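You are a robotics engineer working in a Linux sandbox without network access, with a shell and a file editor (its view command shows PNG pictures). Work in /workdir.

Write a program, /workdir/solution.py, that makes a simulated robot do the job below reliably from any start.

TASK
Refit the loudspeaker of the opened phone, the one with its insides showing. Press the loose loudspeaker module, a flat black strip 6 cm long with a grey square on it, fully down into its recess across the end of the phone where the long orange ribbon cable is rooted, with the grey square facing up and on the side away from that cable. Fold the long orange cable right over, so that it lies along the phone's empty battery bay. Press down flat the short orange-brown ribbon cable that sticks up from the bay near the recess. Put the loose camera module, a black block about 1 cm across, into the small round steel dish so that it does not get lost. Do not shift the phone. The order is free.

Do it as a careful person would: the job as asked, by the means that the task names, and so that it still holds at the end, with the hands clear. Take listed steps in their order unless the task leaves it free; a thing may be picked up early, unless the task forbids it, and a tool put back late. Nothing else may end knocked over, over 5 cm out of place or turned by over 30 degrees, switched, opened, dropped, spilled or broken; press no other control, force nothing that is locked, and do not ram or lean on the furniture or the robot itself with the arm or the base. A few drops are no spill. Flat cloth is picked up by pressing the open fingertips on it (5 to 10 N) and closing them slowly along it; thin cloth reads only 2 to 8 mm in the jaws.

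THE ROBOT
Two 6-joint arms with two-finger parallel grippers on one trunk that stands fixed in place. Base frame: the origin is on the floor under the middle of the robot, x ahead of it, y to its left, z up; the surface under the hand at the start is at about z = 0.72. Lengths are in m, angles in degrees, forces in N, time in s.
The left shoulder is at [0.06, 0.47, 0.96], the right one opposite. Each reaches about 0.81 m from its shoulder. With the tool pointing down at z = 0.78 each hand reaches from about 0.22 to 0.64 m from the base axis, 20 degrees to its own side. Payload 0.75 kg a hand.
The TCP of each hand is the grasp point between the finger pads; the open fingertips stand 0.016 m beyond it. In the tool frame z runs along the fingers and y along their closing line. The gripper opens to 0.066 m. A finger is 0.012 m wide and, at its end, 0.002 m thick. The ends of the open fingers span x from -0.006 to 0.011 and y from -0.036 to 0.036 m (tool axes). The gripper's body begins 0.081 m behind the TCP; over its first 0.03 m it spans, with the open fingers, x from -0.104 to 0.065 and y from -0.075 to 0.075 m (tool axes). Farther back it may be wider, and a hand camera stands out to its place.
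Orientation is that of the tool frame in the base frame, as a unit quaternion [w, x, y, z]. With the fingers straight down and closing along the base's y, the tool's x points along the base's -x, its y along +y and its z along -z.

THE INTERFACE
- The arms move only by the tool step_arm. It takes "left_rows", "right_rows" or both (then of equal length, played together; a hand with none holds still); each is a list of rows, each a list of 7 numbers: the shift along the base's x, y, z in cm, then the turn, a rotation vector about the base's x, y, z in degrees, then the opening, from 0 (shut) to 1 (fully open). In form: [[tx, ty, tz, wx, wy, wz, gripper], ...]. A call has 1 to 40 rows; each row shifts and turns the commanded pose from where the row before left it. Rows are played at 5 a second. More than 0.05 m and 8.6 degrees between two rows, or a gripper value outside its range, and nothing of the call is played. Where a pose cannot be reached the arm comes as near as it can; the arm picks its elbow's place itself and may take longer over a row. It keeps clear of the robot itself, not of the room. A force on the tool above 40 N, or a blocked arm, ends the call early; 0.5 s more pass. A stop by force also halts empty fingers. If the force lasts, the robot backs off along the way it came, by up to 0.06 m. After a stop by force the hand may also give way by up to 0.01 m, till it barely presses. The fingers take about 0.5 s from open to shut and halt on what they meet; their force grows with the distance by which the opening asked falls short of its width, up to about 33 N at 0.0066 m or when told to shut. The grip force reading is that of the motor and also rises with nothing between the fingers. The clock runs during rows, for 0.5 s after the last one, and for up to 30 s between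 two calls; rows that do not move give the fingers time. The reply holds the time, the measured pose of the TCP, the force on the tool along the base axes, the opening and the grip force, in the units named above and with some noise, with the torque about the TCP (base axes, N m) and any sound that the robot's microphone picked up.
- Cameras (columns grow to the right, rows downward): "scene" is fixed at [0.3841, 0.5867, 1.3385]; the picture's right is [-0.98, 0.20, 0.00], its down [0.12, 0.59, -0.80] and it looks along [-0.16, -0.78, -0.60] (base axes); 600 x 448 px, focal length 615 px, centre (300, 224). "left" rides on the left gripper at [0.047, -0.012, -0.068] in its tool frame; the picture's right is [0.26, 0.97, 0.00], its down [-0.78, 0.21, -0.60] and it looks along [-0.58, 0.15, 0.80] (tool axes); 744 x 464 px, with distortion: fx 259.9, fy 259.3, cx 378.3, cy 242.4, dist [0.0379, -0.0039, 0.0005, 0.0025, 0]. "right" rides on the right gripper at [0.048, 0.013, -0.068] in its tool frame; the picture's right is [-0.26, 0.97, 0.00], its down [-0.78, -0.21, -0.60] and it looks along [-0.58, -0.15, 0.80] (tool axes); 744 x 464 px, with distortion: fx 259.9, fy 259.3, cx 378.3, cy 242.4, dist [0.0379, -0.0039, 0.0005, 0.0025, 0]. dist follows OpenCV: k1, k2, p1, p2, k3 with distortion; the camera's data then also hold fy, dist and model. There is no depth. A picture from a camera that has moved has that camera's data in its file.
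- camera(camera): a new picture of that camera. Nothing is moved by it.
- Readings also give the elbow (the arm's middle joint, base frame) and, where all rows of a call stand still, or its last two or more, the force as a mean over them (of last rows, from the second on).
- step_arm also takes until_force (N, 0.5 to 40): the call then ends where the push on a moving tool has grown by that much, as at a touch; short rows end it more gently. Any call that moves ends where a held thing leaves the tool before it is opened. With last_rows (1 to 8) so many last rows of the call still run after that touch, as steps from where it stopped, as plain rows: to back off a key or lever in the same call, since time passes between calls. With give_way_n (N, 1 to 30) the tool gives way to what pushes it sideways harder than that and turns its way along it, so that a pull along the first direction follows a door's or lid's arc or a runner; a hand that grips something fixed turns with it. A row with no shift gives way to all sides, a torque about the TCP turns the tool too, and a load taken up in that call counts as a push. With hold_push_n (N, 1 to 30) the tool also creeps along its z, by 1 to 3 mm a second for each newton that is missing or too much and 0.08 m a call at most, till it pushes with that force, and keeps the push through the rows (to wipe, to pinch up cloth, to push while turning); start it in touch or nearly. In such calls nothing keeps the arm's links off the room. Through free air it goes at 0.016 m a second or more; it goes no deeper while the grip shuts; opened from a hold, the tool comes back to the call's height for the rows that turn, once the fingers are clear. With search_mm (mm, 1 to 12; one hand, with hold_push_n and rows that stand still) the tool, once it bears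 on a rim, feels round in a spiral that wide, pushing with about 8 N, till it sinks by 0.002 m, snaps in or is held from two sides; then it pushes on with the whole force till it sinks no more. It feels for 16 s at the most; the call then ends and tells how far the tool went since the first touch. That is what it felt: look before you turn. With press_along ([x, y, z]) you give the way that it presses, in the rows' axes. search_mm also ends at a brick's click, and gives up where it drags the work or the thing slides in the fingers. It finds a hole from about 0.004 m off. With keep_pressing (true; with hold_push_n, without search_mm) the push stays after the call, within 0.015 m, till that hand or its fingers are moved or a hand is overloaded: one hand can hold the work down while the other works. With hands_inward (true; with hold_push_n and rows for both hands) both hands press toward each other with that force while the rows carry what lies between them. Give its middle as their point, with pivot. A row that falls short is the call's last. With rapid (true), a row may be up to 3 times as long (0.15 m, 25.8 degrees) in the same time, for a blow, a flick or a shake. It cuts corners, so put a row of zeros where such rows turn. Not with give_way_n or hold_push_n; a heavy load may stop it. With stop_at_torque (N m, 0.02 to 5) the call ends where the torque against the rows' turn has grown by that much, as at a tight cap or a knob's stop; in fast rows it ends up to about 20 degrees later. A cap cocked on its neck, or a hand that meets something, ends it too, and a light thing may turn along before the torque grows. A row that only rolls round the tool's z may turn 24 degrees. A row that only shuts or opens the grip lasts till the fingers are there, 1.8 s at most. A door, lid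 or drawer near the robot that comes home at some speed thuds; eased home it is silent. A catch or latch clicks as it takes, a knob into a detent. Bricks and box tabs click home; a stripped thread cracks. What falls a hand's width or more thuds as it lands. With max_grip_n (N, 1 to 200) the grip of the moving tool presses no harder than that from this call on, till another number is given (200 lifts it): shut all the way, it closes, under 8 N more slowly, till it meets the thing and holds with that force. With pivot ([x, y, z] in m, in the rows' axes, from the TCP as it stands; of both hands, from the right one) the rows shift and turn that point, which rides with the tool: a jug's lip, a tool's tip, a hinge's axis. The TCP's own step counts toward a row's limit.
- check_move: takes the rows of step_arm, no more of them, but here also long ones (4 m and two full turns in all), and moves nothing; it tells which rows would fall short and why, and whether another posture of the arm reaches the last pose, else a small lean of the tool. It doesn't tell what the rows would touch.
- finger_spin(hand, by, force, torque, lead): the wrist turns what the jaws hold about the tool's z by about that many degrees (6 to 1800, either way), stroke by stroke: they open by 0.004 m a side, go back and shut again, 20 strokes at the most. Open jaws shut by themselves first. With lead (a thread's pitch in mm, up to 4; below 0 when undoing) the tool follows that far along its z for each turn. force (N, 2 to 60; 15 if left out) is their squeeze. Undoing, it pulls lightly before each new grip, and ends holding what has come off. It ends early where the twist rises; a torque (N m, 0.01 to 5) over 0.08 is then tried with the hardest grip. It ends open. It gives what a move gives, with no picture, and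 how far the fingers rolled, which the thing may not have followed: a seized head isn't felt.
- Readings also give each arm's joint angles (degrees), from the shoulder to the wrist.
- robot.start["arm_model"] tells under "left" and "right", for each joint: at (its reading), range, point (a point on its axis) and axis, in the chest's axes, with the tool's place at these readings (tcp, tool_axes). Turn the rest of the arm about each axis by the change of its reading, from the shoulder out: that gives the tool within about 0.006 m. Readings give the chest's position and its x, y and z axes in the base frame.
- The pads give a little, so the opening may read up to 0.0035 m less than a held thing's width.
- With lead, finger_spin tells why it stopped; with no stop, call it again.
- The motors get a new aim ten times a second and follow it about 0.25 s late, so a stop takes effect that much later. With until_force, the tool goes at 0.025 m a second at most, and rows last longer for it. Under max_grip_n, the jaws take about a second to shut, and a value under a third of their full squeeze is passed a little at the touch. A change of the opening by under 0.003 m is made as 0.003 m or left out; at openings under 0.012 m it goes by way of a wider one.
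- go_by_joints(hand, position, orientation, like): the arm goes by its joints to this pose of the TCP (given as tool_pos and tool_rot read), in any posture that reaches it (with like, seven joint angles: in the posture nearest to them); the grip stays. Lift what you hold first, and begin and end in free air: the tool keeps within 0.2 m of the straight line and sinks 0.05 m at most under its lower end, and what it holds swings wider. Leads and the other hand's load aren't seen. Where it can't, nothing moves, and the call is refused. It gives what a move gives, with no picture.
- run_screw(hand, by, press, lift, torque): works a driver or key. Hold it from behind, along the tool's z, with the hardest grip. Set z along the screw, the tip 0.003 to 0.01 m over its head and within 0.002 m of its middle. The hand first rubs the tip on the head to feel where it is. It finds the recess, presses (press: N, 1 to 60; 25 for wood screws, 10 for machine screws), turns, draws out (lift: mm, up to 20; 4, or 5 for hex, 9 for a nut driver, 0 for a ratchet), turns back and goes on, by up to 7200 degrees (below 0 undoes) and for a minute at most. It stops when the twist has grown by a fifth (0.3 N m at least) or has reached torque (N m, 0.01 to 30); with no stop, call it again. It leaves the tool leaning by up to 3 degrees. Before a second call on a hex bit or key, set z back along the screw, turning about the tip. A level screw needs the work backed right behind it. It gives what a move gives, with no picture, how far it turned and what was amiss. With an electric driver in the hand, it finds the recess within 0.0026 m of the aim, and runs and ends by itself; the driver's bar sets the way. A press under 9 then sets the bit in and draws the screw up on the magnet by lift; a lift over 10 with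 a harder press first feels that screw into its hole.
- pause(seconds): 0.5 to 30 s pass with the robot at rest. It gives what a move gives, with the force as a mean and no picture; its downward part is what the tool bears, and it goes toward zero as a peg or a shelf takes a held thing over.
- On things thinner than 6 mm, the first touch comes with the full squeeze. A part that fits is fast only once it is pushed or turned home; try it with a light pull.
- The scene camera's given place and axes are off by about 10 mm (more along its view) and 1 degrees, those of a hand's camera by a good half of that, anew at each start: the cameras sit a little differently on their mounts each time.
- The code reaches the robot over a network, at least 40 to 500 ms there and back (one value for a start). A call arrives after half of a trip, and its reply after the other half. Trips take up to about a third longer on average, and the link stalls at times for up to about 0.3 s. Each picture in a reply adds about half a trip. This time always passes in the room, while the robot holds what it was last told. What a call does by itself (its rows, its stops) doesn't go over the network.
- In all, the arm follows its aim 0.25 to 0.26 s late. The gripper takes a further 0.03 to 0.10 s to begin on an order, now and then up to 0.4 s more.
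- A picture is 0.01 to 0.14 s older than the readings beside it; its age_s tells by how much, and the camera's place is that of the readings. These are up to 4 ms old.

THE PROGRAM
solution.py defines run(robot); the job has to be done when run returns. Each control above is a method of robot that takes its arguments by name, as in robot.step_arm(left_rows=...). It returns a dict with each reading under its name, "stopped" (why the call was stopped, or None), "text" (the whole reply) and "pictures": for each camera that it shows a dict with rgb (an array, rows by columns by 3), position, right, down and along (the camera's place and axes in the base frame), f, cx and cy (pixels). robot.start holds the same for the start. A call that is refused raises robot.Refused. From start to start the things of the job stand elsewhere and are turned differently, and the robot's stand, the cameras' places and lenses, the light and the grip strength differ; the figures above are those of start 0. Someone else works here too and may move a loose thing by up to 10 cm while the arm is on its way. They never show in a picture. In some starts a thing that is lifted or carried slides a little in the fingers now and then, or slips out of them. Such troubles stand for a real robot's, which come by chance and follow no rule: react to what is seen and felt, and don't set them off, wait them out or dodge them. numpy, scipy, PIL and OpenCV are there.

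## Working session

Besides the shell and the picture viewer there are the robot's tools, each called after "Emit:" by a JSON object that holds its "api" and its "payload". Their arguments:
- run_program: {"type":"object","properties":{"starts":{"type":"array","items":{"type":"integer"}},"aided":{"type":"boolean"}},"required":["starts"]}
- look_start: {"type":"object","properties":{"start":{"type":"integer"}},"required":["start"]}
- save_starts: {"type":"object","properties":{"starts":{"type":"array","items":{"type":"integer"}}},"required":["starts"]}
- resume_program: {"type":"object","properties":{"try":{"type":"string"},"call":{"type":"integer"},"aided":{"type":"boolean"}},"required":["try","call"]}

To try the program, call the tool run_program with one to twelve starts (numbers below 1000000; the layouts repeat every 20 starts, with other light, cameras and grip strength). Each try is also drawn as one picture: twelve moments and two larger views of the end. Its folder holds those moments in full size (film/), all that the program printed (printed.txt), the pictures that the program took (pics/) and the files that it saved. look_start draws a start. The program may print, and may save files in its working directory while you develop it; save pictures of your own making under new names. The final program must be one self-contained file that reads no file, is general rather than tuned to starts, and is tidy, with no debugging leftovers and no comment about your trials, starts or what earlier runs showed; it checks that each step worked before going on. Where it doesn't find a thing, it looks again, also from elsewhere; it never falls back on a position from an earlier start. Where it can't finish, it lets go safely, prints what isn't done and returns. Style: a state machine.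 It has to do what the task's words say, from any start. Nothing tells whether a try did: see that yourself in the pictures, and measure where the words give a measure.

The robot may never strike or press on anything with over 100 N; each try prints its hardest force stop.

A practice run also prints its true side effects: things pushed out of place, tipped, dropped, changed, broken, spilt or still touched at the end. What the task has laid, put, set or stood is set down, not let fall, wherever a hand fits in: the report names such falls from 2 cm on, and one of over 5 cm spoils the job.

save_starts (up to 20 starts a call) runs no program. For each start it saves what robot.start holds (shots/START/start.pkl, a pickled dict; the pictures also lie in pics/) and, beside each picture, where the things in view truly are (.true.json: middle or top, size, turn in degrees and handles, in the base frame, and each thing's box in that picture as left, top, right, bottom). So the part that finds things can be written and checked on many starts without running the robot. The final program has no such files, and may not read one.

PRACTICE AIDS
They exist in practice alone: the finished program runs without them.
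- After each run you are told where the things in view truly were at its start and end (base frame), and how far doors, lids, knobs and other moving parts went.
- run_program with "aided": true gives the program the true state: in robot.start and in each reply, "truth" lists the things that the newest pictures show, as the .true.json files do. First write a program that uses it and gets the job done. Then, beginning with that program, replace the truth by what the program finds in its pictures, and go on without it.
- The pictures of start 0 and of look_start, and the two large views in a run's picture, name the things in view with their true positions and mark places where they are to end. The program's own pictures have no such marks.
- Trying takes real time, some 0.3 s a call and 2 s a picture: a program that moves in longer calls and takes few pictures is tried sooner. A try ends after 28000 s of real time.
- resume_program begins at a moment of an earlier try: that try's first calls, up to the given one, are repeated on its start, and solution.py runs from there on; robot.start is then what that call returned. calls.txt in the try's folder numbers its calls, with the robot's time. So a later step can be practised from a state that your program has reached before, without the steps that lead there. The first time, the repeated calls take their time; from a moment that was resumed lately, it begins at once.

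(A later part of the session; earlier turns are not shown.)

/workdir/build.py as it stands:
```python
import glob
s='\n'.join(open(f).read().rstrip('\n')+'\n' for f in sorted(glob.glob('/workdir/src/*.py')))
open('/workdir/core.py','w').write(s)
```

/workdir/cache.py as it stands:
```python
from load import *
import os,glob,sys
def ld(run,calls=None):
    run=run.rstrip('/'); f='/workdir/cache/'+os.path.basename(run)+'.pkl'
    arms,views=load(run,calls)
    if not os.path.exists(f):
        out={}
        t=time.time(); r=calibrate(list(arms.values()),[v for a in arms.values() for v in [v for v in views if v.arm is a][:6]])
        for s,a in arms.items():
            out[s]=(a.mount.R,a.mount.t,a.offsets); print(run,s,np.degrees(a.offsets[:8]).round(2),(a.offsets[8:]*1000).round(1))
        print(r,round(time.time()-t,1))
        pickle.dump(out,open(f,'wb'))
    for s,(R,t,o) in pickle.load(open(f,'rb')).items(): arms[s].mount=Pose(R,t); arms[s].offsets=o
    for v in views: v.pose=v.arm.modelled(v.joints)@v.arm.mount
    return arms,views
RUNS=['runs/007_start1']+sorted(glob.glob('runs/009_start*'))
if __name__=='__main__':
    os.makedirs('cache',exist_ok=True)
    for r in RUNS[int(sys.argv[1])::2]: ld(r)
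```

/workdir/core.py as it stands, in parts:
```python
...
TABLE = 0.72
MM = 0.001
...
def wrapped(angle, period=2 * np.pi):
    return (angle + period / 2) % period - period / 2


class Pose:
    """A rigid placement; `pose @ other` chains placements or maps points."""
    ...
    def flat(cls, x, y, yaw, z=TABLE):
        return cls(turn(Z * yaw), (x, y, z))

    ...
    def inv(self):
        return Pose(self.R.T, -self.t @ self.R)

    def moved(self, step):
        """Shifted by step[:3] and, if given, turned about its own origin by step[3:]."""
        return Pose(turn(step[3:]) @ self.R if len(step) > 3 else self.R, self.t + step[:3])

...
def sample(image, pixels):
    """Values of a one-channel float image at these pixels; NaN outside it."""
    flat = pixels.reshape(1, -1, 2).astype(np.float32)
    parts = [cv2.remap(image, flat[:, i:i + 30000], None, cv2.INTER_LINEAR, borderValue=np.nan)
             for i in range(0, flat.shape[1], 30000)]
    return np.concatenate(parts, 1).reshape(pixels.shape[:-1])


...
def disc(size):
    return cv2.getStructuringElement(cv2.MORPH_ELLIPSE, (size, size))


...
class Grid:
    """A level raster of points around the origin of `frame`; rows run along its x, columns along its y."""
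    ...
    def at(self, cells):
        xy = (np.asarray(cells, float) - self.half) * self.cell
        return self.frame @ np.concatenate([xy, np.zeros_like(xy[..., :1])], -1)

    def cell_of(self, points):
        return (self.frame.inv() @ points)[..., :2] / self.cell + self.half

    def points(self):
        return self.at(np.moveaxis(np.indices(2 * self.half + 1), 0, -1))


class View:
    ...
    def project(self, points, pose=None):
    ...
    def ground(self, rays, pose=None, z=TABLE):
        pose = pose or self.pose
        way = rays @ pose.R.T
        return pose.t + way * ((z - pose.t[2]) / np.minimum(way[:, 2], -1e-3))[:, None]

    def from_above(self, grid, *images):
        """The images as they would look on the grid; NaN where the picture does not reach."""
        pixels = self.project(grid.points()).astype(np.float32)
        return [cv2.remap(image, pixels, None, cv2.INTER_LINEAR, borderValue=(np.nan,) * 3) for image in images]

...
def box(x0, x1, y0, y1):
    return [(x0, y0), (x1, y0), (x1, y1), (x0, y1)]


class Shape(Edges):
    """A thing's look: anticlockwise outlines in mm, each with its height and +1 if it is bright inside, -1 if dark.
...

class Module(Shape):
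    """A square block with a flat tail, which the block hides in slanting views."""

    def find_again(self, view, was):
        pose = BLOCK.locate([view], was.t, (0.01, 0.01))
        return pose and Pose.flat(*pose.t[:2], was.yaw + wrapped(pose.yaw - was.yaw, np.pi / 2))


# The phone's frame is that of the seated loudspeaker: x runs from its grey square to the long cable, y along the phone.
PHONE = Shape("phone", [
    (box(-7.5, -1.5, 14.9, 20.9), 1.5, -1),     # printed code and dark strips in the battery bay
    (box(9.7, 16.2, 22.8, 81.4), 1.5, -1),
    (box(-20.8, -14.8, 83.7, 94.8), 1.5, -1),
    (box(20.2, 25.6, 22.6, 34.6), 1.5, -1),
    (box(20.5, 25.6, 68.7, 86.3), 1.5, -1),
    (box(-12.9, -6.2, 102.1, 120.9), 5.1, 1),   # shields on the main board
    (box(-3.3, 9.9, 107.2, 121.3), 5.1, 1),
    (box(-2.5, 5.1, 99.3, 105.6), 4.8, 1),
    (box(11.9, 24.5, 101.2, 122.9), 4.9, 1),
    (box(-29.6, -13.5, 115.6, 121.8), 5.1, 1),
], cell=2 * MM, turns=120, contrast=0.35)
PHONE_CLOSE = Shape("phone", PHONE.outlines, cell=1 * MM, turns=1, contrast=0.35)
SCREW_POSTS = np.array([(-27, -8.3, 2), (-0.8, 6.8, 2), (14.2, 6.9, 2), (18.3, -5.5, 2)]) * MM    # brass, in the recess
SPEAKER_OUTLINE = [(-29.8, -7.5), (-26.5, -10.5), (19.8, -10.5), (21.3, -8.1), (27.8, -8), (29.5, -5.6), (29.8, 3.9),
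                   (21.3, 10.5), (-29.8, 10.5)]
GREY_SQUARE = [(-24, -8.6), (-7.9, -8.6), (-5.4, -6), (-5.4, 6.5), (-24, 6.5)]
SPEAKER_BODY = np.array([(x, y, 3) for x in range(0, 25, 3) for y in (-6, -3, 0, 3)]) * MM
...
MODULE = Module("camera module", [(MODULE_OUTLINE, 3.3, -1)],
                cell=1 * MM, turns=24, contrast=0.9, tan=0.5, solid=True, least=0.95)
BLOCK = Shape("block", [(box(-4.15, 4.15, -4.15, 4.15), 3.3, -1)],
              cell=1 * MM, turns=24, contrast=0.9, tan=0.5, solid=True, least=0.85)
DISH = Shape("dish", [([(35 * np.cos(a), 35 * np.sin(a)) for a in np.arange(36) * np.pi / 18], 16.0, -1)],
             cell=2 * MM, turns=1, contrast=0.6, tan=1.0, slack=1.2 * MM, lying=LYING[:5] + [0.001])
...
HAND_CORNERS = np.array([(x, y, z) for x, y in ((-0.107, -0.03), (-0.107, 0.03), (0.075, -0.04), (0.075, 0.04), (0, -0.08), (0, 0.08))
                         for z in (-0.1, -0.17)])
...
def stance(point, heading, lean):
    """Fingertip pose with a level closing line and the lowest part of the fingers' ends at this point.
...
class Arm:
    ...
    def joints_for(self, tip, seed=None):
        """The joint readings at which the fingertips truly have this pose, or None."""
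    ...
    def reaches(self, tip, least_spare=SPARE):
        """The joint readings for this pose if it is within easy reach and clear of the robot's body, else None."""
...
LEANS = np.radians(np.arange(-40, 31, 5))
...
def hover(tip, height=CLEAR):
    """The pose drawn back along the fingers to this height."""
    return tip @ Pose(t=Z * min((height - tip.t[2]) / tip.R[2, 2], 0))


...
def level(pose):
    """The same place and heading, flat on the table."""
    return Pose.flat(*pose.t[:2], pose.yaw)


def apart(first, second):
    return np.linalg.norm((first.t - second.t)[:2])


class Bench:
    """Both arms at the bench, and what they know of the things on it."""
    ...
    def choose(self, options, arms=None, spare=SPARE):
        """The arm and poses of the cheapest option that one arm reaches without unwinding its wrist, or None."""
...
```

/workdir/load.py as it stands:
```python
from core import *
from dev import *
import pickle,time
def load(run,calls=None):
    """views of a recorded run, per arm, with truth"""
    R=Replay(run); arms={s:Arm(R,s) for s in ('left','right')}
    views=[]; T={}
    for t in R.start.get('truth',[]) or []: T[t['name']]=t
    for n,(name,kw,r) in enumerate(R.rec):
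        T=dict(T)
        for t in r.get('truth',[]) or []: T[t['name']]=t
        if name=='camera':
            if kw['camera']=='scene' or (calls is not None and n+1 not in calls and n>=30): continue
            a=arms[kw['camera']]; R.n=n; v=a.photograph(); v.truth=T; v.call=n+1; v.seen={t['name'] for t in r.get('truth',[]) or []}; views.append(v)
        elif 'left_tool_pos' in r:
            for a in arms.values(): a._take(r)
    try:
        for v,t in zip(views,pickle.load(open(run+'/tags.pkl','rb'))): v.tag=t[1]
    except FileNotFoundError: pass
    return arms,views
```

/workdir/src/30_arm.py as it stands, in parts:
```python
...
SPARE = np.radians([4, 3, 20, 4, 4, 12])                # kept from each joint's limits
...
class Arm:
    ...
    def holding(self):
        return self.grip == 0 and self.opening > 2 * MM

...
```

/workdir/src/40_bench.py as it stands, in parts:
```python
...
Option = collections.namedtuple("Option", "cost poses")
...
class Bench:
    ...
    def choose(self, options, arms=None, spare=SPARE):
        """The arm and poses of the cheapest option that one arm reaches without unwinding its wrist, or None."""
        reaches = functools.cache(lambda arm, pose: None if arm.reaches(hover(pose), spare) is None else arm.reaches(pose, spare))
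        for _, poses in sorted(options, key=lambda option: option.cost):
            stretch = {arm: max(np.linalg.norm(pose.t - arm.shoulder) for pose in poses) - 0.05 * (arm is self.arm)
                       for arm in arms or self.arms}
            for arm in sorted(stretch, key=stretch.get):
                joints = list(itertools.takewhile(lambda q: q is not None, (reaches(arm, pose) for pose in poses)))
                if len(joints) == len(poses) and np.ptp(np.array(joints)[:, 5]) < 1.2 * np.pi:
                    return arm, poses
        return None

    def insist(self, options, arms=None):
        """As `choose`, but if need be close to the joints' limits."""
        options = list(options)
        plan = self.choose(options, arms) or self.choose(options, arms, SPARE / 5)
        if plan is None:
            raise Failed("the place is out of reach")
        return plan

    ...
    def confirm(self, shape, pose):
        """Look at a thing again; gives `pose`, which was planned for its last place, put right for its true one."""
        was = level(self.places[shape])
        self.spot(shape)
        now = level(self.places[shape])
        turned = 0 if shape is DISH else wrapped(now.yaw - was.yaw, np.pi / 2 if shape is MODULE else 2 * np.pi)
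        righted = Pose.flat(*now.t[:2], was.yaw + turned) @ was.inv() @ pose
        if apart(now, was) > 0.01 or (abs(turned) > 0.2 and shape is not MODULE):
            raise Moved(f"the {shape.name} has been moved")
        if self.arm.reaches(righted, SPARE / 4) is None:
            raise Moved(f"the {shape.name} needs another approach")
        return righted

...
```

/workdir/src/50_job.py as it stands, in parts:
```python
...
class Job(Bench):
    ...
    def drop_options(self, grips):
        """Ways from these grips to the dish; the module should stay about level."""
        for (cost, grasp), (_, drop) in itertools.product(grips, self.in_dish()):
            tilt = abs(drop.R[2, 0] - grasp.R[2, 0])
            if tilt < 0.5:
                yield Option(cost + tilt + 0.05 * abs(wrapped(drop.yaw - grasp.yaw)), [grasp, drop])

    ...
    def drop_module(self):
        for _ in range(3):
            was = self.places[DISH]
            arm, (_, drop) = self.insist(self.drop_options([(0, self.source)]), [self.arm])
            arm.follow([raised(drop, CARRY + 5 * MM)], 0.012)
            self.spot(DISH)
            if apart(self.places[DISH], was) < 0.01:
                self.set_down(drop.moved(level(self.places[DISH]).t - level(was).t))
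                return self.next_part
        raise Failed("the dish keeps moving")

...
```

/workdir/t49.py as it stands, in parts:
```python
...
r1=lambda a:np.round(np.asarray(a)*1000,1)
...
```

```bash
cd /workdir; python3 - <<'E'
p='src/25_things.py'; s=open(p).read()
old=s[s.index("class Module(Shape):"):s.index("# The phone's frame is that")]
new='''class Module(Shape):
    """A square block with a flat tail. Its outline depends much on the view, so a close look goes by its silhouette."""

    PARTS = [np.array([(x, y, z) for x, y in box(-4, 4, -4, 4) for z in (0, 3.5)]) * MM,
             np.array([(-4, 3, 0.3), (-7.6, 4.4, 0.3), (-7.5, 0.3, 0.3), (-4, -3.2, 0.3)]) * MM]

    def find_again(self, view, was):
        grid = Grid(Pose(t=was.t), 0.018, 0.018, 0.3 * MM)
        image, clear = view.from_above(grid, self.image(view), view.clear)
        image = np.where(clear > 0.99, np.clip(image, 0.2, 0.85), 0.7).astype(np.float32)
        near = np.linalg.norm(grid.points() - was.t, axis=-1) < 0.01
        best, best_contrast = None, 0.27
        for yaw in np.radians(np.arange(0, 360, 4)):
            inside = np.zeros_like(image)
            for corners in self.PARTS:
                cells = grid.cell_of(view.ground(view.pose.inv() @ Pose.flat(*was.t[:2], yaw) @ corners))
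                cv2.fillConvexPoly(inside, cv2.convexHull(np.round(cells[:, ::-1] * 16).astype(np.int32)), 1, shift=4)
            around = cv2.dilate(inside, disc(11)) - inside
            contrast = cv2.filter2D(image, -1, around / around.sum() - inside / inside.sum()) * near
            if contrast.max() > best_contrast:
                cell = np.unravel_index(contrast.argmax(), contrast.shape)
                best, best_contrast = Pose.flat(*grid.at(cell)[:2], yaw), contrast.max()
        return best


'''
s=s.replace(old,new)
old=s[s.index("BLOCK = Shape("):s.index("DISH = Shape(")]
s=s.replace(old,'')
open(p,'w').write(s)
E
python3 build.py; cat > t55.py <<'E'
from t49 import *
import core
rng=np.random.default_rng(0); n=fp=0; ok=0
for run,v,ref,t,t0,e in D:
    c=np.array(t['centre'])-t0['centre']; c[2]=0
    was=level(ref).moved(c)
    if t['centre'][2]<0.7225 and sample(v.clear,v.project(was.t[None]))[0]>0.99:
        p=MODULE.find_again(v,was.moved(np.r_[rng.normal(0,2*MM,2),0]))
        if p is None or apart(p,was)>2.2*MM or abs(wrapped(p.yaw-np.radians(t['yaw'])))>0.16: print(run,v.call,t['centre'],t.get('tilt'),p and (r1(p.t-was.t),np.degrees(wrapped(p.yaw-np.radians(t['yaw']))).round()))
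        else: ok+=1
    for _ in range(4):
        d=rng.uniform(-0.07,0.07,2)
        if np.hypot(*d)<0.022: continue
        n+=1; p=MODULE.find_again(v,level(ref).moved(c+np.r_[d,0]))
        if p: fp+=1; print('   FP',run,v.call,r1(p.t))
print(ok,n,fp)
E
time python3 t55.py
```

```text
   FP 022_start40 85 [452.6  45.6 720. ]
   FP 040_start45 121 [460.7  47.7 720. ]
106 432 2
real	1m31.887s
user	1m30.499s
sys	0m1.293s
```

```bash
cd /workdir; cat > t56.py <<'E'
from cache import *
arms,views=ld('runs/041_start57',set()); a=arms['right']
for h in (-166,-158,-149):
    g=stance((0.4058,-0.0198,TABLE),np.radians(h),np.radians(5))
    print(h,[None if (q:=a.reaches(p,SPARE*0)) is None else np.degrees(q).round() for p in (g,hover(g))])
for h in range(0,360,30):
    g=stance((0.467,-0.1346,TABLE+0.0015),np.radians(h),np.radians(5))
    print(h,[None if (q:=a.reaches(p,SPARE*0)) is None else np.degrees(q).round() for p in (g,hover(g))])
print(np.degrees(a.limits).round())
E
python3 t56.py
```

```text
-166 [array([51., 66., 42.,  5., 74., 40.]), array([50., 62., 25.,  5., 95., 41.])]
-158 [array([51., 67., 41.,  4., 75., 33.]), array([50., 64., 21.,  4., 97., 33.])]
-149 [array([51., 67., 40.,  4., 76., 24.]), array([ 51.,  69.,  13.,   4., 102.,  25.])]
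0 [array([  40.,   49.,   76.,   -2.,   49., -133.]), array([  41.,   36.,   76.,   -2.,   63., -133.])]
30 [array([  39.,   49.,   78.,    1.,   47., -166.]), array([  40.,   34.,   78.,    1.,   61., -166.])]
60 [array([ 38.,  49.,  77.,   4.,  48., 161.]), array([ 38.,  35.,  77.,   4.,  61., 161.])]
90 [array([ 37.,  50.,  75.,   7.,  51., 129.]), array([ 36.,  37.,  74.,   6.,  65., 129.])]
120 [array([37., 52., 71.,  8., 55., 98.]), array([36., 40., 68.,  7., 70., 98.])]
150 [array([37., 54., 67.,  7., 60., 69.]), array([36., 43., 62.,  7., 75., 69.])]
180 [array([38., 55., 64.,  5., 63., 40.]), array([37., 47., 56.,  5., 80., 41.])]
210 [array([39., 56., 62.,  3., 65., 13.]), array([38., 48., 53.,  3., 83., 13.])]
240 [array([ 40.,  56.,  62.,   0.,  65., -15.]), array([ 40.,  48.,  53.,   0.,  82., -15.])]
270 [array([ 41.,  55.,  65.,  -2.,  62., -43.]), array([ 42.,  45.,  58.,  -2.,  78., -43.])]
300 [array([ 41.,  53.,  69.,  -4.,  58., -72.]), array([ 42.,  42.,  64.,  -3.,  73., -72.])]
330 [array([  41.,   51.,   73.,   -4.,   53., -101.]), array([  42.,   38.,   71.,   -3.,   68., -102.])]
[[-175.  175.]
 [-104.   70.]
 [   2.  178.]
 [-175.  175.]
 [-105.  126.]
 [-175.  175.]]
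```

```bash
cd /workdir; python3 - <<'E'
p='src/40_bench.py'; s=open(p).read()
s=s.replace('''                if len(joints) == len(poses) and np.ptp(np.array(joints)[:, 5]) < 1.2 * np.pi:
''','''                rolls = [q[5] for q in joints + [arm.joints] * arm.holding]
                if len(joints) == len(poses) and np.ptp(rolls) < 1.2 * np.pi:
''')
s=s.replace('''        if self.arm.reaches(righted, SPARE / 4) is None:''','''        if self.arm.reaches(righted, SPARE / 4) is None:''')
open(p,'w').write(s)
p='src/50_job.py'; s=open(p).read()
s=s.replace('''            arm, (_, drop) = self.insist(self.drop_options([(0, self.source)]), [self.arm])
''','''            ways = self.drop_options([(0, self.source)])
            arm, (drop,) = self.insist((Option(cost, poses[1:]) for cost, poses in ways), [self.arm])
''')
open(p,'w').write(s)
p='src/30_arm.py'; s=open(p).read()
s=s.replace("        return self.grip == 0 and self.opening > 2 * MM","        return bool(self.grip == 0 and self.opening > 2 * MM)")
open(p,'w').write(s)
E
python3 build.py; sed -n '/== check_speaker/,/== search_phone/p' runs/041_start49/log.txt | head -20 | cut -c1-150
```

```text
[103] == check_speaker t=217
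[103] == pick_speaker t=217
[103]   clutter 0.0
[103]   clutter 0.0
[103]   plan ('left', [(90, 5), (88, 5)])
[106]   spot loudspeaker [487.2 148.7 719.9] -0.1
   [call 107 truth] spk=(0.44, 0.121, 0.722, -87.0, 0)
[109]   locate loudspeaker 1 None
pick_speaker: the loudspeaker is not where it was
[109] == check_speaker t=232
[109]   plan ('left', [(-2, 5)])
[112]   spot phone [343.   71.7 719.5] -1.7
[112]   empty True
[112] == search_phone t=241
[145] == check_speaker t=291
[145]   plan ('left', [(-2, 5)])
[147]   spot phone [342.8  71.9 719.4] -1.8
[147]   empty False
[147] == inspect_speaker t=295
[147]   plan ('left', [(88, 5), (88, 5)])
```

```bash
cd /workdir; cat > t57.py <<'E'
from cache import *
import core
arms,views=ld('runs/041_start57',set())
for a in arms.values(): a.offsets=np.zeros(14)
B=Bench.__new__(Bench); B.arms=list(arms.values()); B.arm=None
def maxx(y,headings,leans):
    lo,hi=0.45,0.75
    for _ in range(7):
        x=(lo+hi)/2
        if B.choose([Option(0,[stance((x,y,TABLE),np.radians(h),l)]) for h in headings for l in leans],None,SPARE/5): lo=x
        else: hi=x
    return round(lo,3)
for y in (0,0.05,0.1,0.15,0.2):
    print(y,'any',maxx(y,range(0,360,30),LEANS),'wider',maxx(y,range(0,360,30),np.radians([-60,-55,-50,-45,-40,30])),'by yaw',[maxx(y,[h+k*90 for k in range(4)],LEANS) for h in (0,20,45,70)],'spk',maxx(y,[90,270],LEANS),maxx(y,[0,180],LEANS))
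E
time python3 t57.py; python3 - <<'E'
import glob,re
import numpy as np
seen=set()
for f in sorted(glob.glob('/workdir/runs/0*/log.txt')):
    L=open(f).read()
    for k in ('spk','mod','dish'):
        P=[eval(m)[:3] for m in re.findall(k+r'=(\([^)]*\))',L)]
        for a,b in zip(P,P[1:]):
            if abs(a[2]-b[2])<0.0005 and a[2]<0.729 and a==P[0] and np.hypot(a[0]-b[0],a[1]-b[1])>0.012: print(f[14:-8],k,a,b,round(np.hypot(a[0]-b[0],a[1]-b[1]),3))
E
```

```text
0 any 0.586 wider 0.586 by yaw [0.527, 0.574, 0.591, 0.574] spk 0.527 0.527
0.05 any 0.63 wider 0.63 by yaw [0.588, 0.6, 0.628, 0.623] spk 0.56 0.588
0.1 any 0.663 wider 0.663 by yaw [0.635, 0.626, 0.659, 0.661] spk 0.586 0.635
0.15 any 0.691 wider 0.691 by yaw [0.673, 0.647, 0.684, 0.691] spk 0.605 0.673
0.2 any 0.713 wider 0.713 by yaw [0.701, 0.668, 0.701, 0.715] spk 0.621 0.701
021_start38 mod (0.472, -0.075, 0.722) (0.499, 0.009, 0.722) 0.088
022_start42 mod (0.556, 0.137, 0.722) (0.614, 0.079, 0.722) 0.082
022_start46 dish (0.532, 0.048, 0.728) (0.504, -0.037, 0.728) 0.089
022_start48 spk (0.437, 0.15, 0.722) (0.41, 0.1, 0.722) 0.057
023_start41 spk (0.487, 0.05, 0.722) (0.544, 0.053, 0.722) 0.057
023_start42 mod (0.556, 0.137, 0.722) (0.625, 0.145, 0.722) 0.069
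023_start50 mod (0.463, 0.077, 0.722) (0.513, 0.053, 0.722) 0.055
040_start49 spk (0.487, 0.15, 0.722) (0.458, 0.068, 0.722) 0.087
040_start53 mod (0.471, -0.079, 0.722) (0.524, -0.021, 0.722) 0.079
041_start49 spk (0.487, 0.15, 0.722) (0.44, 0.121, 0.722) 0.055
041_start57 mod (0.446, 0.028, 0.722) (0.408, -0.018, 0.722) 0.06
041_start60 spk (0.437, 0.05, 0.722) (0.414, -0.001, 0.722) 0.056
real	0m28.441s
user	0m28.558s
sys	0m0.088s
```

```bash
cd /workdir; cat > t58.py <<'E'
from cache import *
import core
arms,views=ld('runs/041_start57',set()); a=arms['left']; a.offsets=np.zeros(14)
def ok(p,spare,corner):
    q=a.joints_for(p)
    if q is None: return 'ik'
    s=np.minimum(q-a.limits[:,0],a.limits[:,1]-q)
    if not (s>spare).all(): return 'q%d'%np.argmin(s-spare)
    if (p@HAND_CORNERS)[:,2].min()<TABLE+corner: return 'corner'
    return None
for h,leans in ((-45,(20,30,35,40,45,50)),(135,(-30,-40,-45,-50,-55,-60))):
  for l in leans:
    out=[]
    for hov in (0,1):
        x=0.45;why=None
        while why is None:
            x+=0.004; p=stance((x,0,TABLE),np.radians(h),np.radians(l)); why=ok(hover(p) if hov else p,SPARE/5,-1)
        out.append((round(x-0.004,3),why))
    print(h,l,out,'corner mm',round(((p@HAND_CORNERS)[:,2].min()-TABLE)*1000))
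E
python3 t58.py
```

```text
-45 20 [(0.454, 'q5'), (0.454, 'q5')] corner mm 60
-45 30 [(0.478, 'q5'), (0.482, 'q5')] corner mm 36
-45 35 [(0.494, 'q5'), (0.494, 'q5')] corner mm 24
-45 40 [(0.506, 'q5'), (0.51, 'q5')] corner mm 12
-45 45 [(0.458, 'q5'), (0.478, 'q5')] corner mm 0
-45 50 [(0.45, 'q5'), (0.47, 'q5')] corner mm -13
135 -30 [(0.558, 'q1'), (0.67, 'ik')] corner mm 52
135 -40 [(0.59, 'q1'), (0.742, 'q1')] corner mm 32
135 -45 [(0.602, 'q1'), (0.778, 'q1')] corner mm 22
135 -50 [(0.61, 'q1'), (0.814, 'q1')] corner mm 12
135 -55 [(0.614, 'q1'), (0.854, 'q1')] corner mm 1
135 -60 [(0.614, 'q1'), (0.45, 'q5')] corner mm -9
```

```bash
cd /workdir; cat > t59.py <<'E'
from cache import *
import json
arms,views=ld('runs/041_start57',set())
for a in arms.values(): a.offsets=np.zeros(14)
B=Bench.__new__(Bench); B.arms=list(arms.values()); B.arm=None
lay=[]
for k in range(20):
    T={}
    for f in glob.glob(f'shots/{k}/pics/*.true.json')+glob.glob(f'shots/{k}/*.true.json'):
        d=json.load(open(f)); d=d if isinstance(d,list) else d.get('things',d)
        for t in d: T[t['name']]=t
    lay.append([T[n]['centre'][:2] if n in T else None for n in ('old loudspeaker module','front camera module','steel screw dish')])
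rng=np.random.default_rng(1)
def can(p,hs,z=0): return B.choose([Option(0,[stance((*p,TABLE+z),np.radians(h),l)]) for h in hs for l in LEANS[[0,2,4,8,11,13,14]]],None,SPARE/5) is not None
for i,name in enumerate(('spk','mod','dish')):
    n=bad=bad2=0
    for L in lay:
        if L[i] is None: continue
        for _ in range(10):
            a=rng.uniform(0,6.283); p=np.array(L[i])+rng.uniform(0.05,0.1)*np.array([np.cos(a),np.sin(a)])
            if np.hypot(*p)>0.65: continue
            n+=1
            if p[0]<0.52: continue
            y0=rng.uniform(-20,20) if i==0 else rng.uniform(0,90)
            if not can(p,range(0,360,30) if i==2 else y0+np.arange(4)*90):
                bad+=1; near=p-[(0.025,0.002,0.016)[i],0]
                bad2+=not can(near,range(0,360,15),(0.003,0.003,0.009)[i])
    print(name,n,bad/n,bad2/n)
E
time python3 t59.py
```

```text
spk 200 0.025 0.0
mod 200 0.03 0.015
dish 193 0.06217616580310881 0.010362694300518135
real	0m15.102s
user	0m15.226s
sys	0m0.080s
```

Emit:
{"api": "run_program", "payload": {"starts": [61,62,63,64,65,66,67,68,69,70,71,72], "aided": true}}

```text
start 61: the program ran to its end; ended at 403 s after 191 calls; force stops 0; side effects: none; picture: runs/042_start61/film.png
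truly, at the start (base frame, m): old loudspeaker module middle [0.487, 0.05, 0.722], turned -90.0 degrees; phone speaker seat top [0.342, -0.028, 0.722], turned -92.0 degrees; wide orange flat cable middle [0.375, -0.025, 0.742], turned to 60.0 degrees (shut 0.0, open 180.0); short brown flat cable middle [0.321, -0.002, 0.738], turned to 52.0 degrees (shut 0.0, open 100.0); front camera module middle [0.427, 0.03, 0.722], turned -126.0 degrees; steel screw dish middle [0.546, -0.02, 0.728], turned 23.0 degrees; wide cable plug middle [0.389, -0.062, 0.791], turned to -11.0 degrees (shut -25.0, open 1.0); swivel cap middle [0.435, 0.158, 0.728], turned to 0.0 degrees (shut 0.0, open 360.0); precision screwdriver middle [0.389, 0.194, 0.726], turned -37.0 degrees; fine tweezer leaf middle [0.335, 0.168, 0.724], turned to 8.2 degrees (shut 0.0, open 8.0); fine tweezers middle [0.343, 0.175, 0.724], turned 1.0 degrees; perforated tweezer leaf middle [0.341, 0.207, 0.726], turned to 1.7 degrees (shut 0.0, open 2.0); sim eject pin middle [0.417, 0.206, 0.72], turned -90.0 degrees; perforated tweezers middle [0.333, 0.212, 0.723], turned 147.0 degrees; white pry card middle [0.469, 0.163, 0.72], turned -90.0 degrees; ribbed pry tool middle [0.351, 0.235, 0.724], turned 171.0 degrees
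truly, at the end (base frame, m): old loudspeaker module middle [0.343, -0.029, 0.724], turned -92.0 degrees; phone speaker seat top [0.342, -0.028, 0.722], turned -92.0 degrees; wide orange flat cable middle [0.371, 0.001, 0.727], turned to 180.0 degrees (shut 0.0, open 180.0); short brown flat cable middle [0.321, 0.006, 0.723], turned to -0.0 degrees (shut 0.0, open 100.0); front camera module middle [0.549, -0.017, 0.726], turned -64.0 degrees; steel screw dish middle [0.545, -0.021, 0.728], turned 23.0 degrees; old blue toothbrush middle [0.347, 0.304, 0.727], turned -90.0 degrees; navy tin lid middle [0.449, 0.283, 0.736], turned -90.0 degrees; brackets drawer middle [0.549, -0.333, 0.788], slid to 0.0 (shut 0.0, open 0.105); small parts cabinet middle [0.545, -0.42, 0.798], turned 90.0 degrees; amber heat tape roll middle [0.483, 0.308, 0.74], turned -90.0 degrees; ribbed pry tool middle [0.351, 0.235, 0.724], turned 171.0 degrees; solder paste box middle [0.478, 0.263, 0.738], turned -115.0 degrees; stickers box middle [0.523, 0.342, 0.754], turned -45.0 degrees; black pry card middle [0.439, 0.283, 0.72], turned -90.0 degrees; clear parts tub middle [0.51, 0.298, 0.75], turned -46.0 degrees
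truly, parts that move: wide orange flat cable turns from 0 (shut) to 180 (open) degrees: 60 at the start, 60 to 180 on the way, 180 at the end; short brown flat cable turns from 0 (shut) to 100 (open) degrees: 52 at the start, -0 to 52 on the way, -0 at the end; wide cable plug turns from -25 (shut) to 1 (open) degrees: -11 at the start, -11 to -3.3 on the way, -3.3 at the end; swivel cap turns from 0 (shut) to 360 (open) degrees: 0 at the start, 0 to 0 on the way, 0 at the end; fine tweezer leaf turns from 0 (shut) to 8 (open) degrees: 8.2 at the start, 8.2 to 8.2 on the way, 8.2 at the end; perforated tweezer leaf turns from 0 (shut) to 2 (open) degrees: 1.7 at the start, 1.7 to 1.7 on the way, 1.7 at the end; screen cleaner spray trigger turns from 0 (shut) to 20 (open) degrees: -0 at the start, -0 to -0 on the way, -0 at the end; wide cable middle turns from -25 (shut) to 1 (open) degrees: -7.1 at the start, -7.1 to 1 on the way, 1 at the end

start 62: the program ran to its end; ended at 375 s after 189 calls; force stops 0; side effects: none; picture: runs/042_start62/film.png
truly, at the start (base frame, m): old loudspeaker module middle [0.537, 0.1, 0.722], turned -90.0 degrees; phone speaker seat top [0.392, 0.022, 0.722], turned -92.0 degrees; wide orange flat cable middle [0.425, 0.025, 0.742], turned to 60.0 degrees (shut 0.0, open 180.0); short brown flat cable middle [0.371, 0.048, 0.738], turned to 52.0 degrees (shut 0.0, open 100.0); front camera module middle [0.556, 0.136, 0.722], turned 135.0 degrees; steel screw dish middle [0.544, -0.03, 0.728], turned 0.0 degrees; wide cable plug middle [0.439, -0.012, 0.791], turned to -11.0 degrees (shut -25.0, open 1.0); navy tin lid middle [0.499, 0.333, 0.736], turned -90.0 degrees; blue flux box middle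 [0.561, 0.294, 0.75], turned -46.0 degrees; precision screwdriver middle [0.439, 0.244, 0.726], turned -37.0 degrees; solder paste box middle [0.528, 0.313, 0.738], turned -115.0 degrees; ribbed pry tool middle [0.401, 0.285, 0.724], turned 171.0 degrees; sim eject pin middle [0.467, 0.256, 0.72], turned -90.0 degrees; swivel cap middle [0.485, 0.208, 0.728], turned to 0.0 degrees (shut 0.0, open 360.0); perforated tweezer leaf middle [0.391, 0.257, 0.726], turned to 1.7 degrees (shut 0.0, open 2.0); perforated tweezers middle [0.383, 0.262, 0.723], turned 147.0 degrees
truly, at the end (base frame, m): old loudspeaker module middle [0.393, 0.022, 0.724], turned -92.0 degrees; phone speaker seat top [0.392, 0.022, 0.722], turned -92.0 degrees; wide orange flat cable middle [0.421, 0.051, 0.727], turned to 180.0 degrees (shut 0.0, open 180.0); short brown flat cable middle [0.371, 0.056, 0.723], turned to -0.0 degrees (shut 0.0, open 100.0); front camera module middle [0.545, -0.035, 0.726], turned 123.0 degrees; steel screw dish middle [0.544, -0.03, 0.728], turned 0.0 degrees; old blue toothbrush middle [0.397, 0.354, 0.727], turned -90.0 degrees; ribbed pry tool middle [0.401, 0.285, 0.724], turned 171.0 degrees; perforated tweezer leaf middle [0.391, 0.257, 0.726], turned to 1.7 degrees (shut 0.0, open 2.0); perforated tweezers middle [0.383, 0.262, 0.723], turned 147.0 degrees; fine tweezers middle [0.393, 0.225, 0.724], turned 1.0 degrees; fine tweezer leaf middle [0.385, 0.218, 0.724], turned to 8.2 degrees (shut 0.0, open 8.0); navy tin lid middle [0.499, 0.333, 0.736], turned -90.0 degrees; precision screwdriver middle [0.439, 0.244, 0.726], turned -37.0 degrees; small parts cabinet middle [0.595, -0.37, 0.798], turned 90.0 degrees; sim eject pin middle [0.467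, 0.256, 0.72], turned -90.0 degrees
truly, parts that move: wide orange flat cable turns from 0 (shut) to 180 (open) degrees: 60 at the start, 60 to 180 on the way, 180 at the end; short brown flat cable turns from 0 (shut) to 100 (open) degrees: 52 at the start, -0 to 52 on the way, -0 at the end; wide cable plug turns from -25 (shut) to 1 (open) degrees: -11 at the start, -11 to -3.3 on the way, -3.3 at the end; swivel cap turns from 0 (shut) to 360 (open) degrees: 0 at the start, 0 to 0 on the way, 0 at the end; perforated tweezer leaf turns from 0 (shut) to 2 (open) degrees: 1.7 at the start, 1.7 to 1.7 on the way, 1.7 at the end; wide cable middle turns from -25 (shut) to 1 (open) degrees: -7.1 at the start, -7.1 to 1 on the way, 1 at the end; screen cleaner spray trigger turns from 0 (shut) to 20 (open) degrees: -0 at the start, -0 to -0 on the way, -0 at the end; fine tweezer leaf turns from 0 (shut) to 8 (open) degrees: 8.2 at the start, 8.2 to 8.2 on the way, 8.2 at the end

start 63: the program ran to its end; ended at 391 s after 202 calls; force stops 0; side effects: none; picture: runs/042_start63/film.png
truly, at the start (base frame, m): old loudspeaker module middle [0.487, -0.05, 0.722], turned -90.0 degrees; phone speaker seat top [0.342, -0.128, 0.722], turned -92.0 degrees; wide orange flat cable middle [0.375, -0.125, 0.742], turned to 60.0 degrees (shut 0.0, open 180.0); short brown flat cable middle [0.321, -0.102, 0.738], turned to 52.0 degrees (shut 0.0, open 100.0); front camera module middle [0.532, -0.003, 0.722], turned -30.0 degrees; steel screw dish middle [0.523, -0.245, 0.728], turned -177.0 degrees; swivel cap middle [0.435, 0.059, 0.728], turned to 0.0 degrees (shut 0.0, open 360.0); precision screwdriver middle [0.388, 0.094, 0.726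], turned -37.0 degrees; sim eject pin middle [0.417, 0.106, 0.72], turned -90.0 degrees; white pry card middle [0.469, 0.063, 0.72], turned -90.0 degrees; blue flux box middle [0.511, 0.144, 0.75], turned -46.0 degrees; ports drawer middle [0.549, -0.433, 0.839], slid to 0.0 (shut 0.0, open 0.105); fine tweezer leaf middle [0.335, 0.068, 0.724], turned to 8.2 degrees (shut 0.0, open 8.0); fine tweezers middle [0.343, 0.075, 0.724], turned 1.0 degrees; perforated tweezer leaf middle [0.341, 0.107, 0.726], turned to 1.7 degrees (shut 0.0, open 2.0); ribbed pry tool middle [0.351, 0.135, 0.724], turned 171.0 degrees
truly, at the end (base frame, m): old loudspeaker module middle [0.342, -0.128, 0.724], turned -94.0 degrees; phone speaker seat top [0.342, -0.128, 0.722], turned -92.0 degrees; wide orange flat cable middle [0.371, -0.099, 0.727], turned to 180.0 degrees (shut 0.0, open 180.0); short brown flat cable middle [0.321, -0.094, 0.723], turned to -0.0 degrees (shut 0.0, open 100.0); front camera module middle [0.525, -0.241, 0.726], turned -31.0 degrees; steel screw dish middle [0.524, -0.245, 0.728], turned -177.0 degrees; ports drawer middle [0.549, -0.433, 0.839], slid to 0.0 (shut 0.0, open 0.105); old phone battery pull tab middle [0.436, -0.244, 0.722], turned to -9.0 degrees (shut -9.0, open 180.0); brackets drawer middle [0.549, -0.433, 0.788], slid to 0.0 (shut 0.0, open 0.105); old blue toothbrush middle [0.347, 0.204, 0.727], turned -90.0 degrees; old phone battery middle [0.408, -0.216, 0.722], turned -136.0 degrees; stickers box middle [0.523, 0.243, 0.754], turned -45.0 degrees; amber heat tape roll middle [0.483, 0.208, 0.74], turned -90.0 degrees; navy tin lid middle [0.449, 0.183, 0.736], turned -90.0 degrees; black pry card middle [0.439, 0.183,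 0.72], turned -90.0 degrees; clear parts tub middle [0.51, 0.198, 0.75], turned -46.0 degrees
truly, parts that move: wide orange flat cable turns from 0 (shut) to 180 (open) degrees: 60 at the start, 60 to 180 on the way, 180 at the end; short brown flat cable turns from 0 (shut) to 100 (open) degrees: 52 at the start, -0 to 52 on the way, -0 at the end; swivel cap turns from 0 (shut) to 360 (open) degrees: 0 at the start, 0 to 0 on the way, 0 at the end; ports drawer slides from 0 (shut) to 105 (open) mm: 0 at the start, 0 to 0 on the way, 0 at the end; fine tweezer leaf turns from 0 (shut) to 8 (open) degrees: 8.2 at the start, 8.2 to 8.2 on the way, 8.2 at the end; perforated tweezer leaf turns from 0 (shut) to 2 (open) degrees: 1.7 at the start, 1.7 to 1.7 on the way, 1.7 at the end; screen cleaner spray trigger turns from 0 (shut) to 20 (open) degrees: -0 at the start, -0 to -0 on the way, -0 at the end; wide cable plug turns from -25 (shut) to 1 (open) degrees: -11 at the start, -11 to -3.3 on the way, -3.3 at the end

start 64: the program ran to its end; ended at 443 s after 206 calls; force stops 0; side effects: none; picture: runs/042_start64/film.png
truly, at the start (base frame, m): old loudspeaker module middle [0.437, 0.15, 0.722], turned -90.0 degrees; phone speaker seat top [0.292, 0.072, 0.722], turned -92.0 degrees; wide orange flat cable middle [0.325, 0.075, 0.742], turned to 60.0 degrees (shut 0.0, open 180.0); short brown flat cable middle [0.271, 0.098, 0.738], turned to 52.0 degrees (shut 0.0, open 100.0); front camera module middle [0.432, 0.029, 0.722], turned -114.0 degrees; steel screw dish middle [0.505, 0.014, 0.728], turned 37.0 degrees; wide cable plug middle [0.339, 0.039, 0.791], turned to -11.0 degrees (shut -25.0, open 1.0); wide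 cable middle middle [0.332, 0.058, 0.768], turned to -7.1 degrees (shut -25.0, open 1.0); blue flux box middle [0.461, 0.344, 0.75], turned -46.0 degrees; swivel cap middle [0.385, 0.259, 0.728], turned to 0.0 degrees (shut 0.0, open 360.0); old phone battery middle [0.358, -0.016, 0.722], turned -136.0 degrees; white pry card middle [0.419, 0.263, 0.72], turned -90.0 degrees; old phone battery pull tab middle [0.386, -0.044, 0.722], turned to -9.0 degrees (shut -9.0, open 180.0); precision screwdriver middle [0.338, 0.294, 0.726], turned -37.0 degrees; solder paste box middle [0.428, 0.364, 0.738], turned -115.0 degrees; sim eject pin middle [0.367, 0.306, 0.72], turned -90.0 degrees
truly, at the end (base frame, m): old loudspeaker module middle [0.293, 0.071, 0.724], turned -92.0 degrees; phone speaker seat top [0.292, 0.072, 0.722], turned -92.0 degrees; wide orange flat cable middle [0.321, 0.101, 0.727], turned to 180.0 degrees (shut 0.0, open 180.0); short brown flat cable middle [0.271, 0.106, 0.723], turned to -0.0 degrees (shut 0.0, open 100.0); front camera module middle [0.506, 0.014, 0.726], turned -60.0 degrees; steel screw dish middle [0.505, 0.014, 0.728], turned 37.0 degrees; small parts cabinet middle [0.495, -0.32, 0.798], turned 90.0 degrees; blue flux box middle [0.461, 0.344, 0.75], turned -46.0 degrees; screen cleaner spray trigger middle [0.409, 0.575, 0.9], turned to -0.0 degrees (shut 0.0, open 20.0); navy tin lid middle [0.399, 0.383, 0.736], turned -90.0 degrees; solder paste box middle [0.428, 0.364, 0.738], turned -115.0 degrees; precision screwdriver middle [0.338, 0.294, 0.726], turned -37.0 degrees; swivel cap middle [0.385, 0.259, 0.728], turned to 0.0 degrees (shut 0.0, open 360.0); sim eject pin middle [0.367, 0.306, 0.72], turned -90.0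 degrees; ribbed pry tool middle [0.301, 0.335, 0.724], turned 171.0 degrees; amber heat tape roll middle [0.433, 0.408, 0.74], turned -90.0 degrees
truly, parts that move: wide orange flat cable turns from 0 (shut) to 180 (open) degrees: 60 at the start, 60 to 180 on the way, 180 at the end; short brown flat cable turns from 0 (shut) to 100 (open) degrees: 52 at the start, -0 to 52 on the way, -0 at the end; wide cable plug turns from -25 (shut) to 1 (open) degrees: -11 at the start, -11 to -3.3 on the way, -3.3 at the end; wide cable middle turns from -25 (shut) to 1 (open) degrees: -7.1 at the start, -7.1 to 1 on the way, 1 at the end; swivel cap turns from 0 (shut) to 360 (open) degrees: 0 at the start, 0 to 0 on the way, 0 at the end; old phone battery pull tab turns from -9 (shut) to 180 (open) degrees: -9 at the start, -9 to -9 on the way, -9 at the end; screen cleaner spray trigger turns from 0 (shut) to 20 (open) degrees: -0 at the start, -0 to -0 on the way, -0 at the end; old phone battery lead turns from -10 (shut) to 170 (open) degrees: -0.1 at the start, -0.1 to -0.1 on the way, -0.1 at the end

start 65: the program ran to its end; ended at 262 s after 102 calls; force stops 0; side effects: none; picture: runs/042_start65/film.png
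truly, at the start (base frame, m): old loudspeaker module middle [0.437, 0.05, 0.722], turned -90.0 degrees; phone speaker seat top [0.292, -0.028, 0.722], turned -92.0 degrees; wide orange flat cable middle [0.325, -0.025, 0.742], turned to 60.0 degrees (shut 0.0, open 180.0); short brown flat cable middle [0.271, -0.002, 0.738], turned to 52.0 degrees (shut 0.0, open 100.0); front camera module middle [0.498, 0.033, 0.722], turned -122.0 degrees; steel screw dish middle [0.518, -0.062, 0.728], turned 79.0 degrees; blue flux box middle [0.461, 0.244, 0.75], turned -46.0 degrees; swivel cap middle [0.385, 0.158, 0.728], turned to 0.0 degrees (shut 0.0, open 360.0); precision screwdriver middle [0.339, 0.194, 0.726], turned -37.0 degrees; wide cable plug middle [0.339, -0.061, 0.791], turned to -11.0 degrees (shut -25.0, open 1.0); solder paste box middle [0.428, 0.263, 0.738], turned -115.0 degrees; sim eject pin middle [0.367, 0.206, 0.72], turned -90.0 degrees; navy tin lid middle [0.399, 0.283, 0.736], turned -90.0 degrees; white pry card middle [0.419, 0.163, 0.72], turned -90.0 degrees; ribbed pry tool middle [0.301, 0.235, 0.724], turned 171.0 degrees; navy tip cleaner tin middle [0.399, 0.283, 0.73], turned -90.0 degrees
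truly, at the end (base frame, m): old loudspeaker module middle [0.437, 0.05, 0.722], turned -90.0 degrees; phone speaker seat top [0.292, -0.028, 0.722], turned -92.0 degrees; wide orange flat cable middle [0.325, -0.025, 0.742], turned to 60.0 degrees (shut 0.0, open 180.0); short brown flat cable middle [0.271, -0.002, 0.738], turned to 52.0 degrees (shut 0.0, open 100.0); front camera module middle [0.498, 0.033, 0.722], turned -122.0 degrees; steel screw dish middle [0.518, -0.062, 0.728], turned 79.0 degrees; small parts cabinet middle [0.495, -0.42, 0.798], turned 90.0 degrees; navy tin lid middle [0.399, 0.283, 0.736], turned -90.0 degrees; stickers box middle [0.473, 0.342, 0.754], turned -45.0 degrees; amber heat tape roll middle [0.433, 0.308, 0.74], turned -90.0 degrees; wipes box middle [0.502, 0.305, 0.761], turned -47.0 degrees; solder paste box middle [0.428, 0.263, 0.738], turned -115.0 degrees; clear parts tub middle [0.46, 0.298, 0.75], turned -46.0 degrees; blue flux box middle [0.461, 0.244, 0.75], turned -46.0 degrees; old blue toothbrush middle [0.297, 0.304, 0.727], turned -90.0 degrees; blue solder wick spool middle [0.474, 0.342, 0.73], turned -90.0 degrees
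truly, parts that move: wide orange flat cable turns from 0 (shut) to 180 (open) degrees: 60 at the start, 60 to 60 on the way, 60 at the end; short brown flat cable turns from 0 (shut) to 100 (open) degrees: 52 at the start, 52 to 52 on the way, 52 at the end; swivel cap turns from 0 (shut) to 360 (open) degrees: 0 at the start, 0 to 0 on the way, 0 at the end; wide cable plug turns from -25 (shut) to 1 (open) degrees: -11 at the start, -11 to -11 on the way, -11 at the end; screen cleaner spray trigger turns from 0 (shut) to 20 (open) degrees: -0 at the start, -0 to -0 on the way, -0 at the end; wide cable middle turns from -25 (shut) to 1 (open) degrees: -7.1 at the start, -7.1 to -7.1 on the way, -7.1 at the end; fine tweezer leaf turns from 0 (shut) to 8 (open) degrees: 8.2 at the start, 8.2 to 8.2 on the way, 8.2 at the end; old phone battery lead turns from -10 (shut) to 170 (open) degrees: -0.1 at the start, -0.1 to -0.1 on the way, -0.1 at the end

start 66: the program ran to its end; ended at 474 s after 219 calls; force stops 0; side effects: none; picture: runs/042_start66/film.png
truly, at the start (base frame, m): old loudspeaker module middle [0.437, 0.05, 0.722], turned -90.0 degrees; phone speaker seat top [0.292, -0.028, 0.722], turned -92.0 degrees; wide orange flat cable middle [0.325, -0.025, 0.742], turned to 60.0 degrees (shut 0.0, open 180.0); short brown flat cable middle [0.271, -0.002, 0.738], turned to 52.0 degrees (shut 0.0, open 100.0); front camera module middle [0.481, -0.086, 0.722], turned -17.0 degrees; steel screw dish middle [0.532, 0.048, 0.728], turned 58.0 degrees; wide cable plug middle [0.339, -0.061, 0.791], turned to -11.0 degrees (shut -25.0, open 1.0); wide cable middle middle [0.332, -0.042, 0.768], turned to -7.1 degrees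 (shut -25.0, open 1.0); precision screwdriver middle [0.339, 0.194, 0.726], turned -37.0 degrees; swivel cap middle [0.385, 0.158, 0.728], turned to 0.0 degrees (shut 0.0, open 360.0); old phone battery middle [0.358, -0.116, 0.722], turned -136.0 degrees; fine tweezer leaf middle [0.285, 0.168, 0.724], turned to 8.2 degrees (shut 0.0, open 8.0); fine tweezers middle [0.293, 0.175, 0.724], turned 1.0 degrees; old phone battery pull tab middle [0.386, -0.144, 0.722], turned to -9.0 degrees (shut -9.0, open 180.0); perforated tweezer leaf middle [0.291, 0.207, 0.726], turned to 1.7 degrees (shut 0.0, open 2.0); perforated tweezers middle [0.283, 0.212, 0.723], turned 147.0 degrees
truly, at the end (base frame, m): old loudspeaker module middle [0.292, -0.028, 0.724], turned -92.0 degrees; phone speaker seat top [0.292, -0.028, 0.722], turned -92.0 degrees; wide orange flat cable middle [0.321, 0.001, 0.727], turned to 180.0 degrees (shut 0.0, open 180.0); short brown flat cable middle [0.271, 0.006, 0.723], turned to -0.0 degrees (shut 0.0, open 100.0); front camera module middle [0.531, 0.05, 0.726], turned -30.0 degrees; steel screw dish middle [0.532, 0.048, 0.728], turned 58.0 degrees; screen cleaner spray trigger middle [0.409, 0.475, 0.9], turned to -0.0 degrees (shut 0.0, open 20.0); small parts cabinet middle [0.495, -0.42, 0.798], turned 90.0 degrees; screen cleaner spray middle [0.44, 0.475, 0.832], turned 0.0 degrees; navy tin lid middle [0.399, 0.283, 0.736], turned -90.0 degrees; stickers box middle [0.473, 0.342, 0.754], turned -45.0 degrees; amber heat tape roll middle [0.433, 0.308, 0.74], turned -90.0 degrees; wipes box middle [0.502, 0.305, 0.761], turned -47.0 degrees; solder paste box middle [0.428, 0.263, 0.738], turned -115.0 degrees; clear parts tub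 middle [0.46, 0.298, 0.75], turned -46.0 degrees; blue flux box middle [0.461, 0.244, 0.75], turned -46.0 degrees
truly, parts that move: wide orange flat cable turns from 0 (shut) to 180 (open) degrees: 60 at the start, 60 to 180 on the way, 180 at the end; short brown flat cable turns from 0 (shut) to 100 (open) degrees: 52 at the start, -0 to 52 on the way, -0 at the end; wide cable plug turns from -25 (shut) to 1 (open) degrees: -11 at the start, -11 to -3.3 on the way, -3.3 at the end; wide cable middle turns from -25 (shut) to 1 (open) degrees: -7.1 at the start, -7.1 to 1 on the way, 1 at the end; swivel cap turns from 0 (shut) to 360 (open) degrees: 0 at the start, 0 to 0 on the way, 0 at the end; fine tweezer leaf turns from 0 (shut) to 8 (open) degrees: 8.2 at the start, 8.2 to 8.2 on the way, 8.2 at the end; old phone battery pull tab turns from -9 (shut) to 180 (open) degrees: -9 at the start, -9 to -9 on the way, -9 at the end; perforated tweezer leaf turns from 0 (shut) to 2 (open) degrees: 1.7 at the start, 1.7 to 1.7 on the way, 1.7 at the end

start 67: the program ran to its end; ended at 509 s after 219 calls; force stops 0; side effects: none; picture: runs/042_start67/film.png
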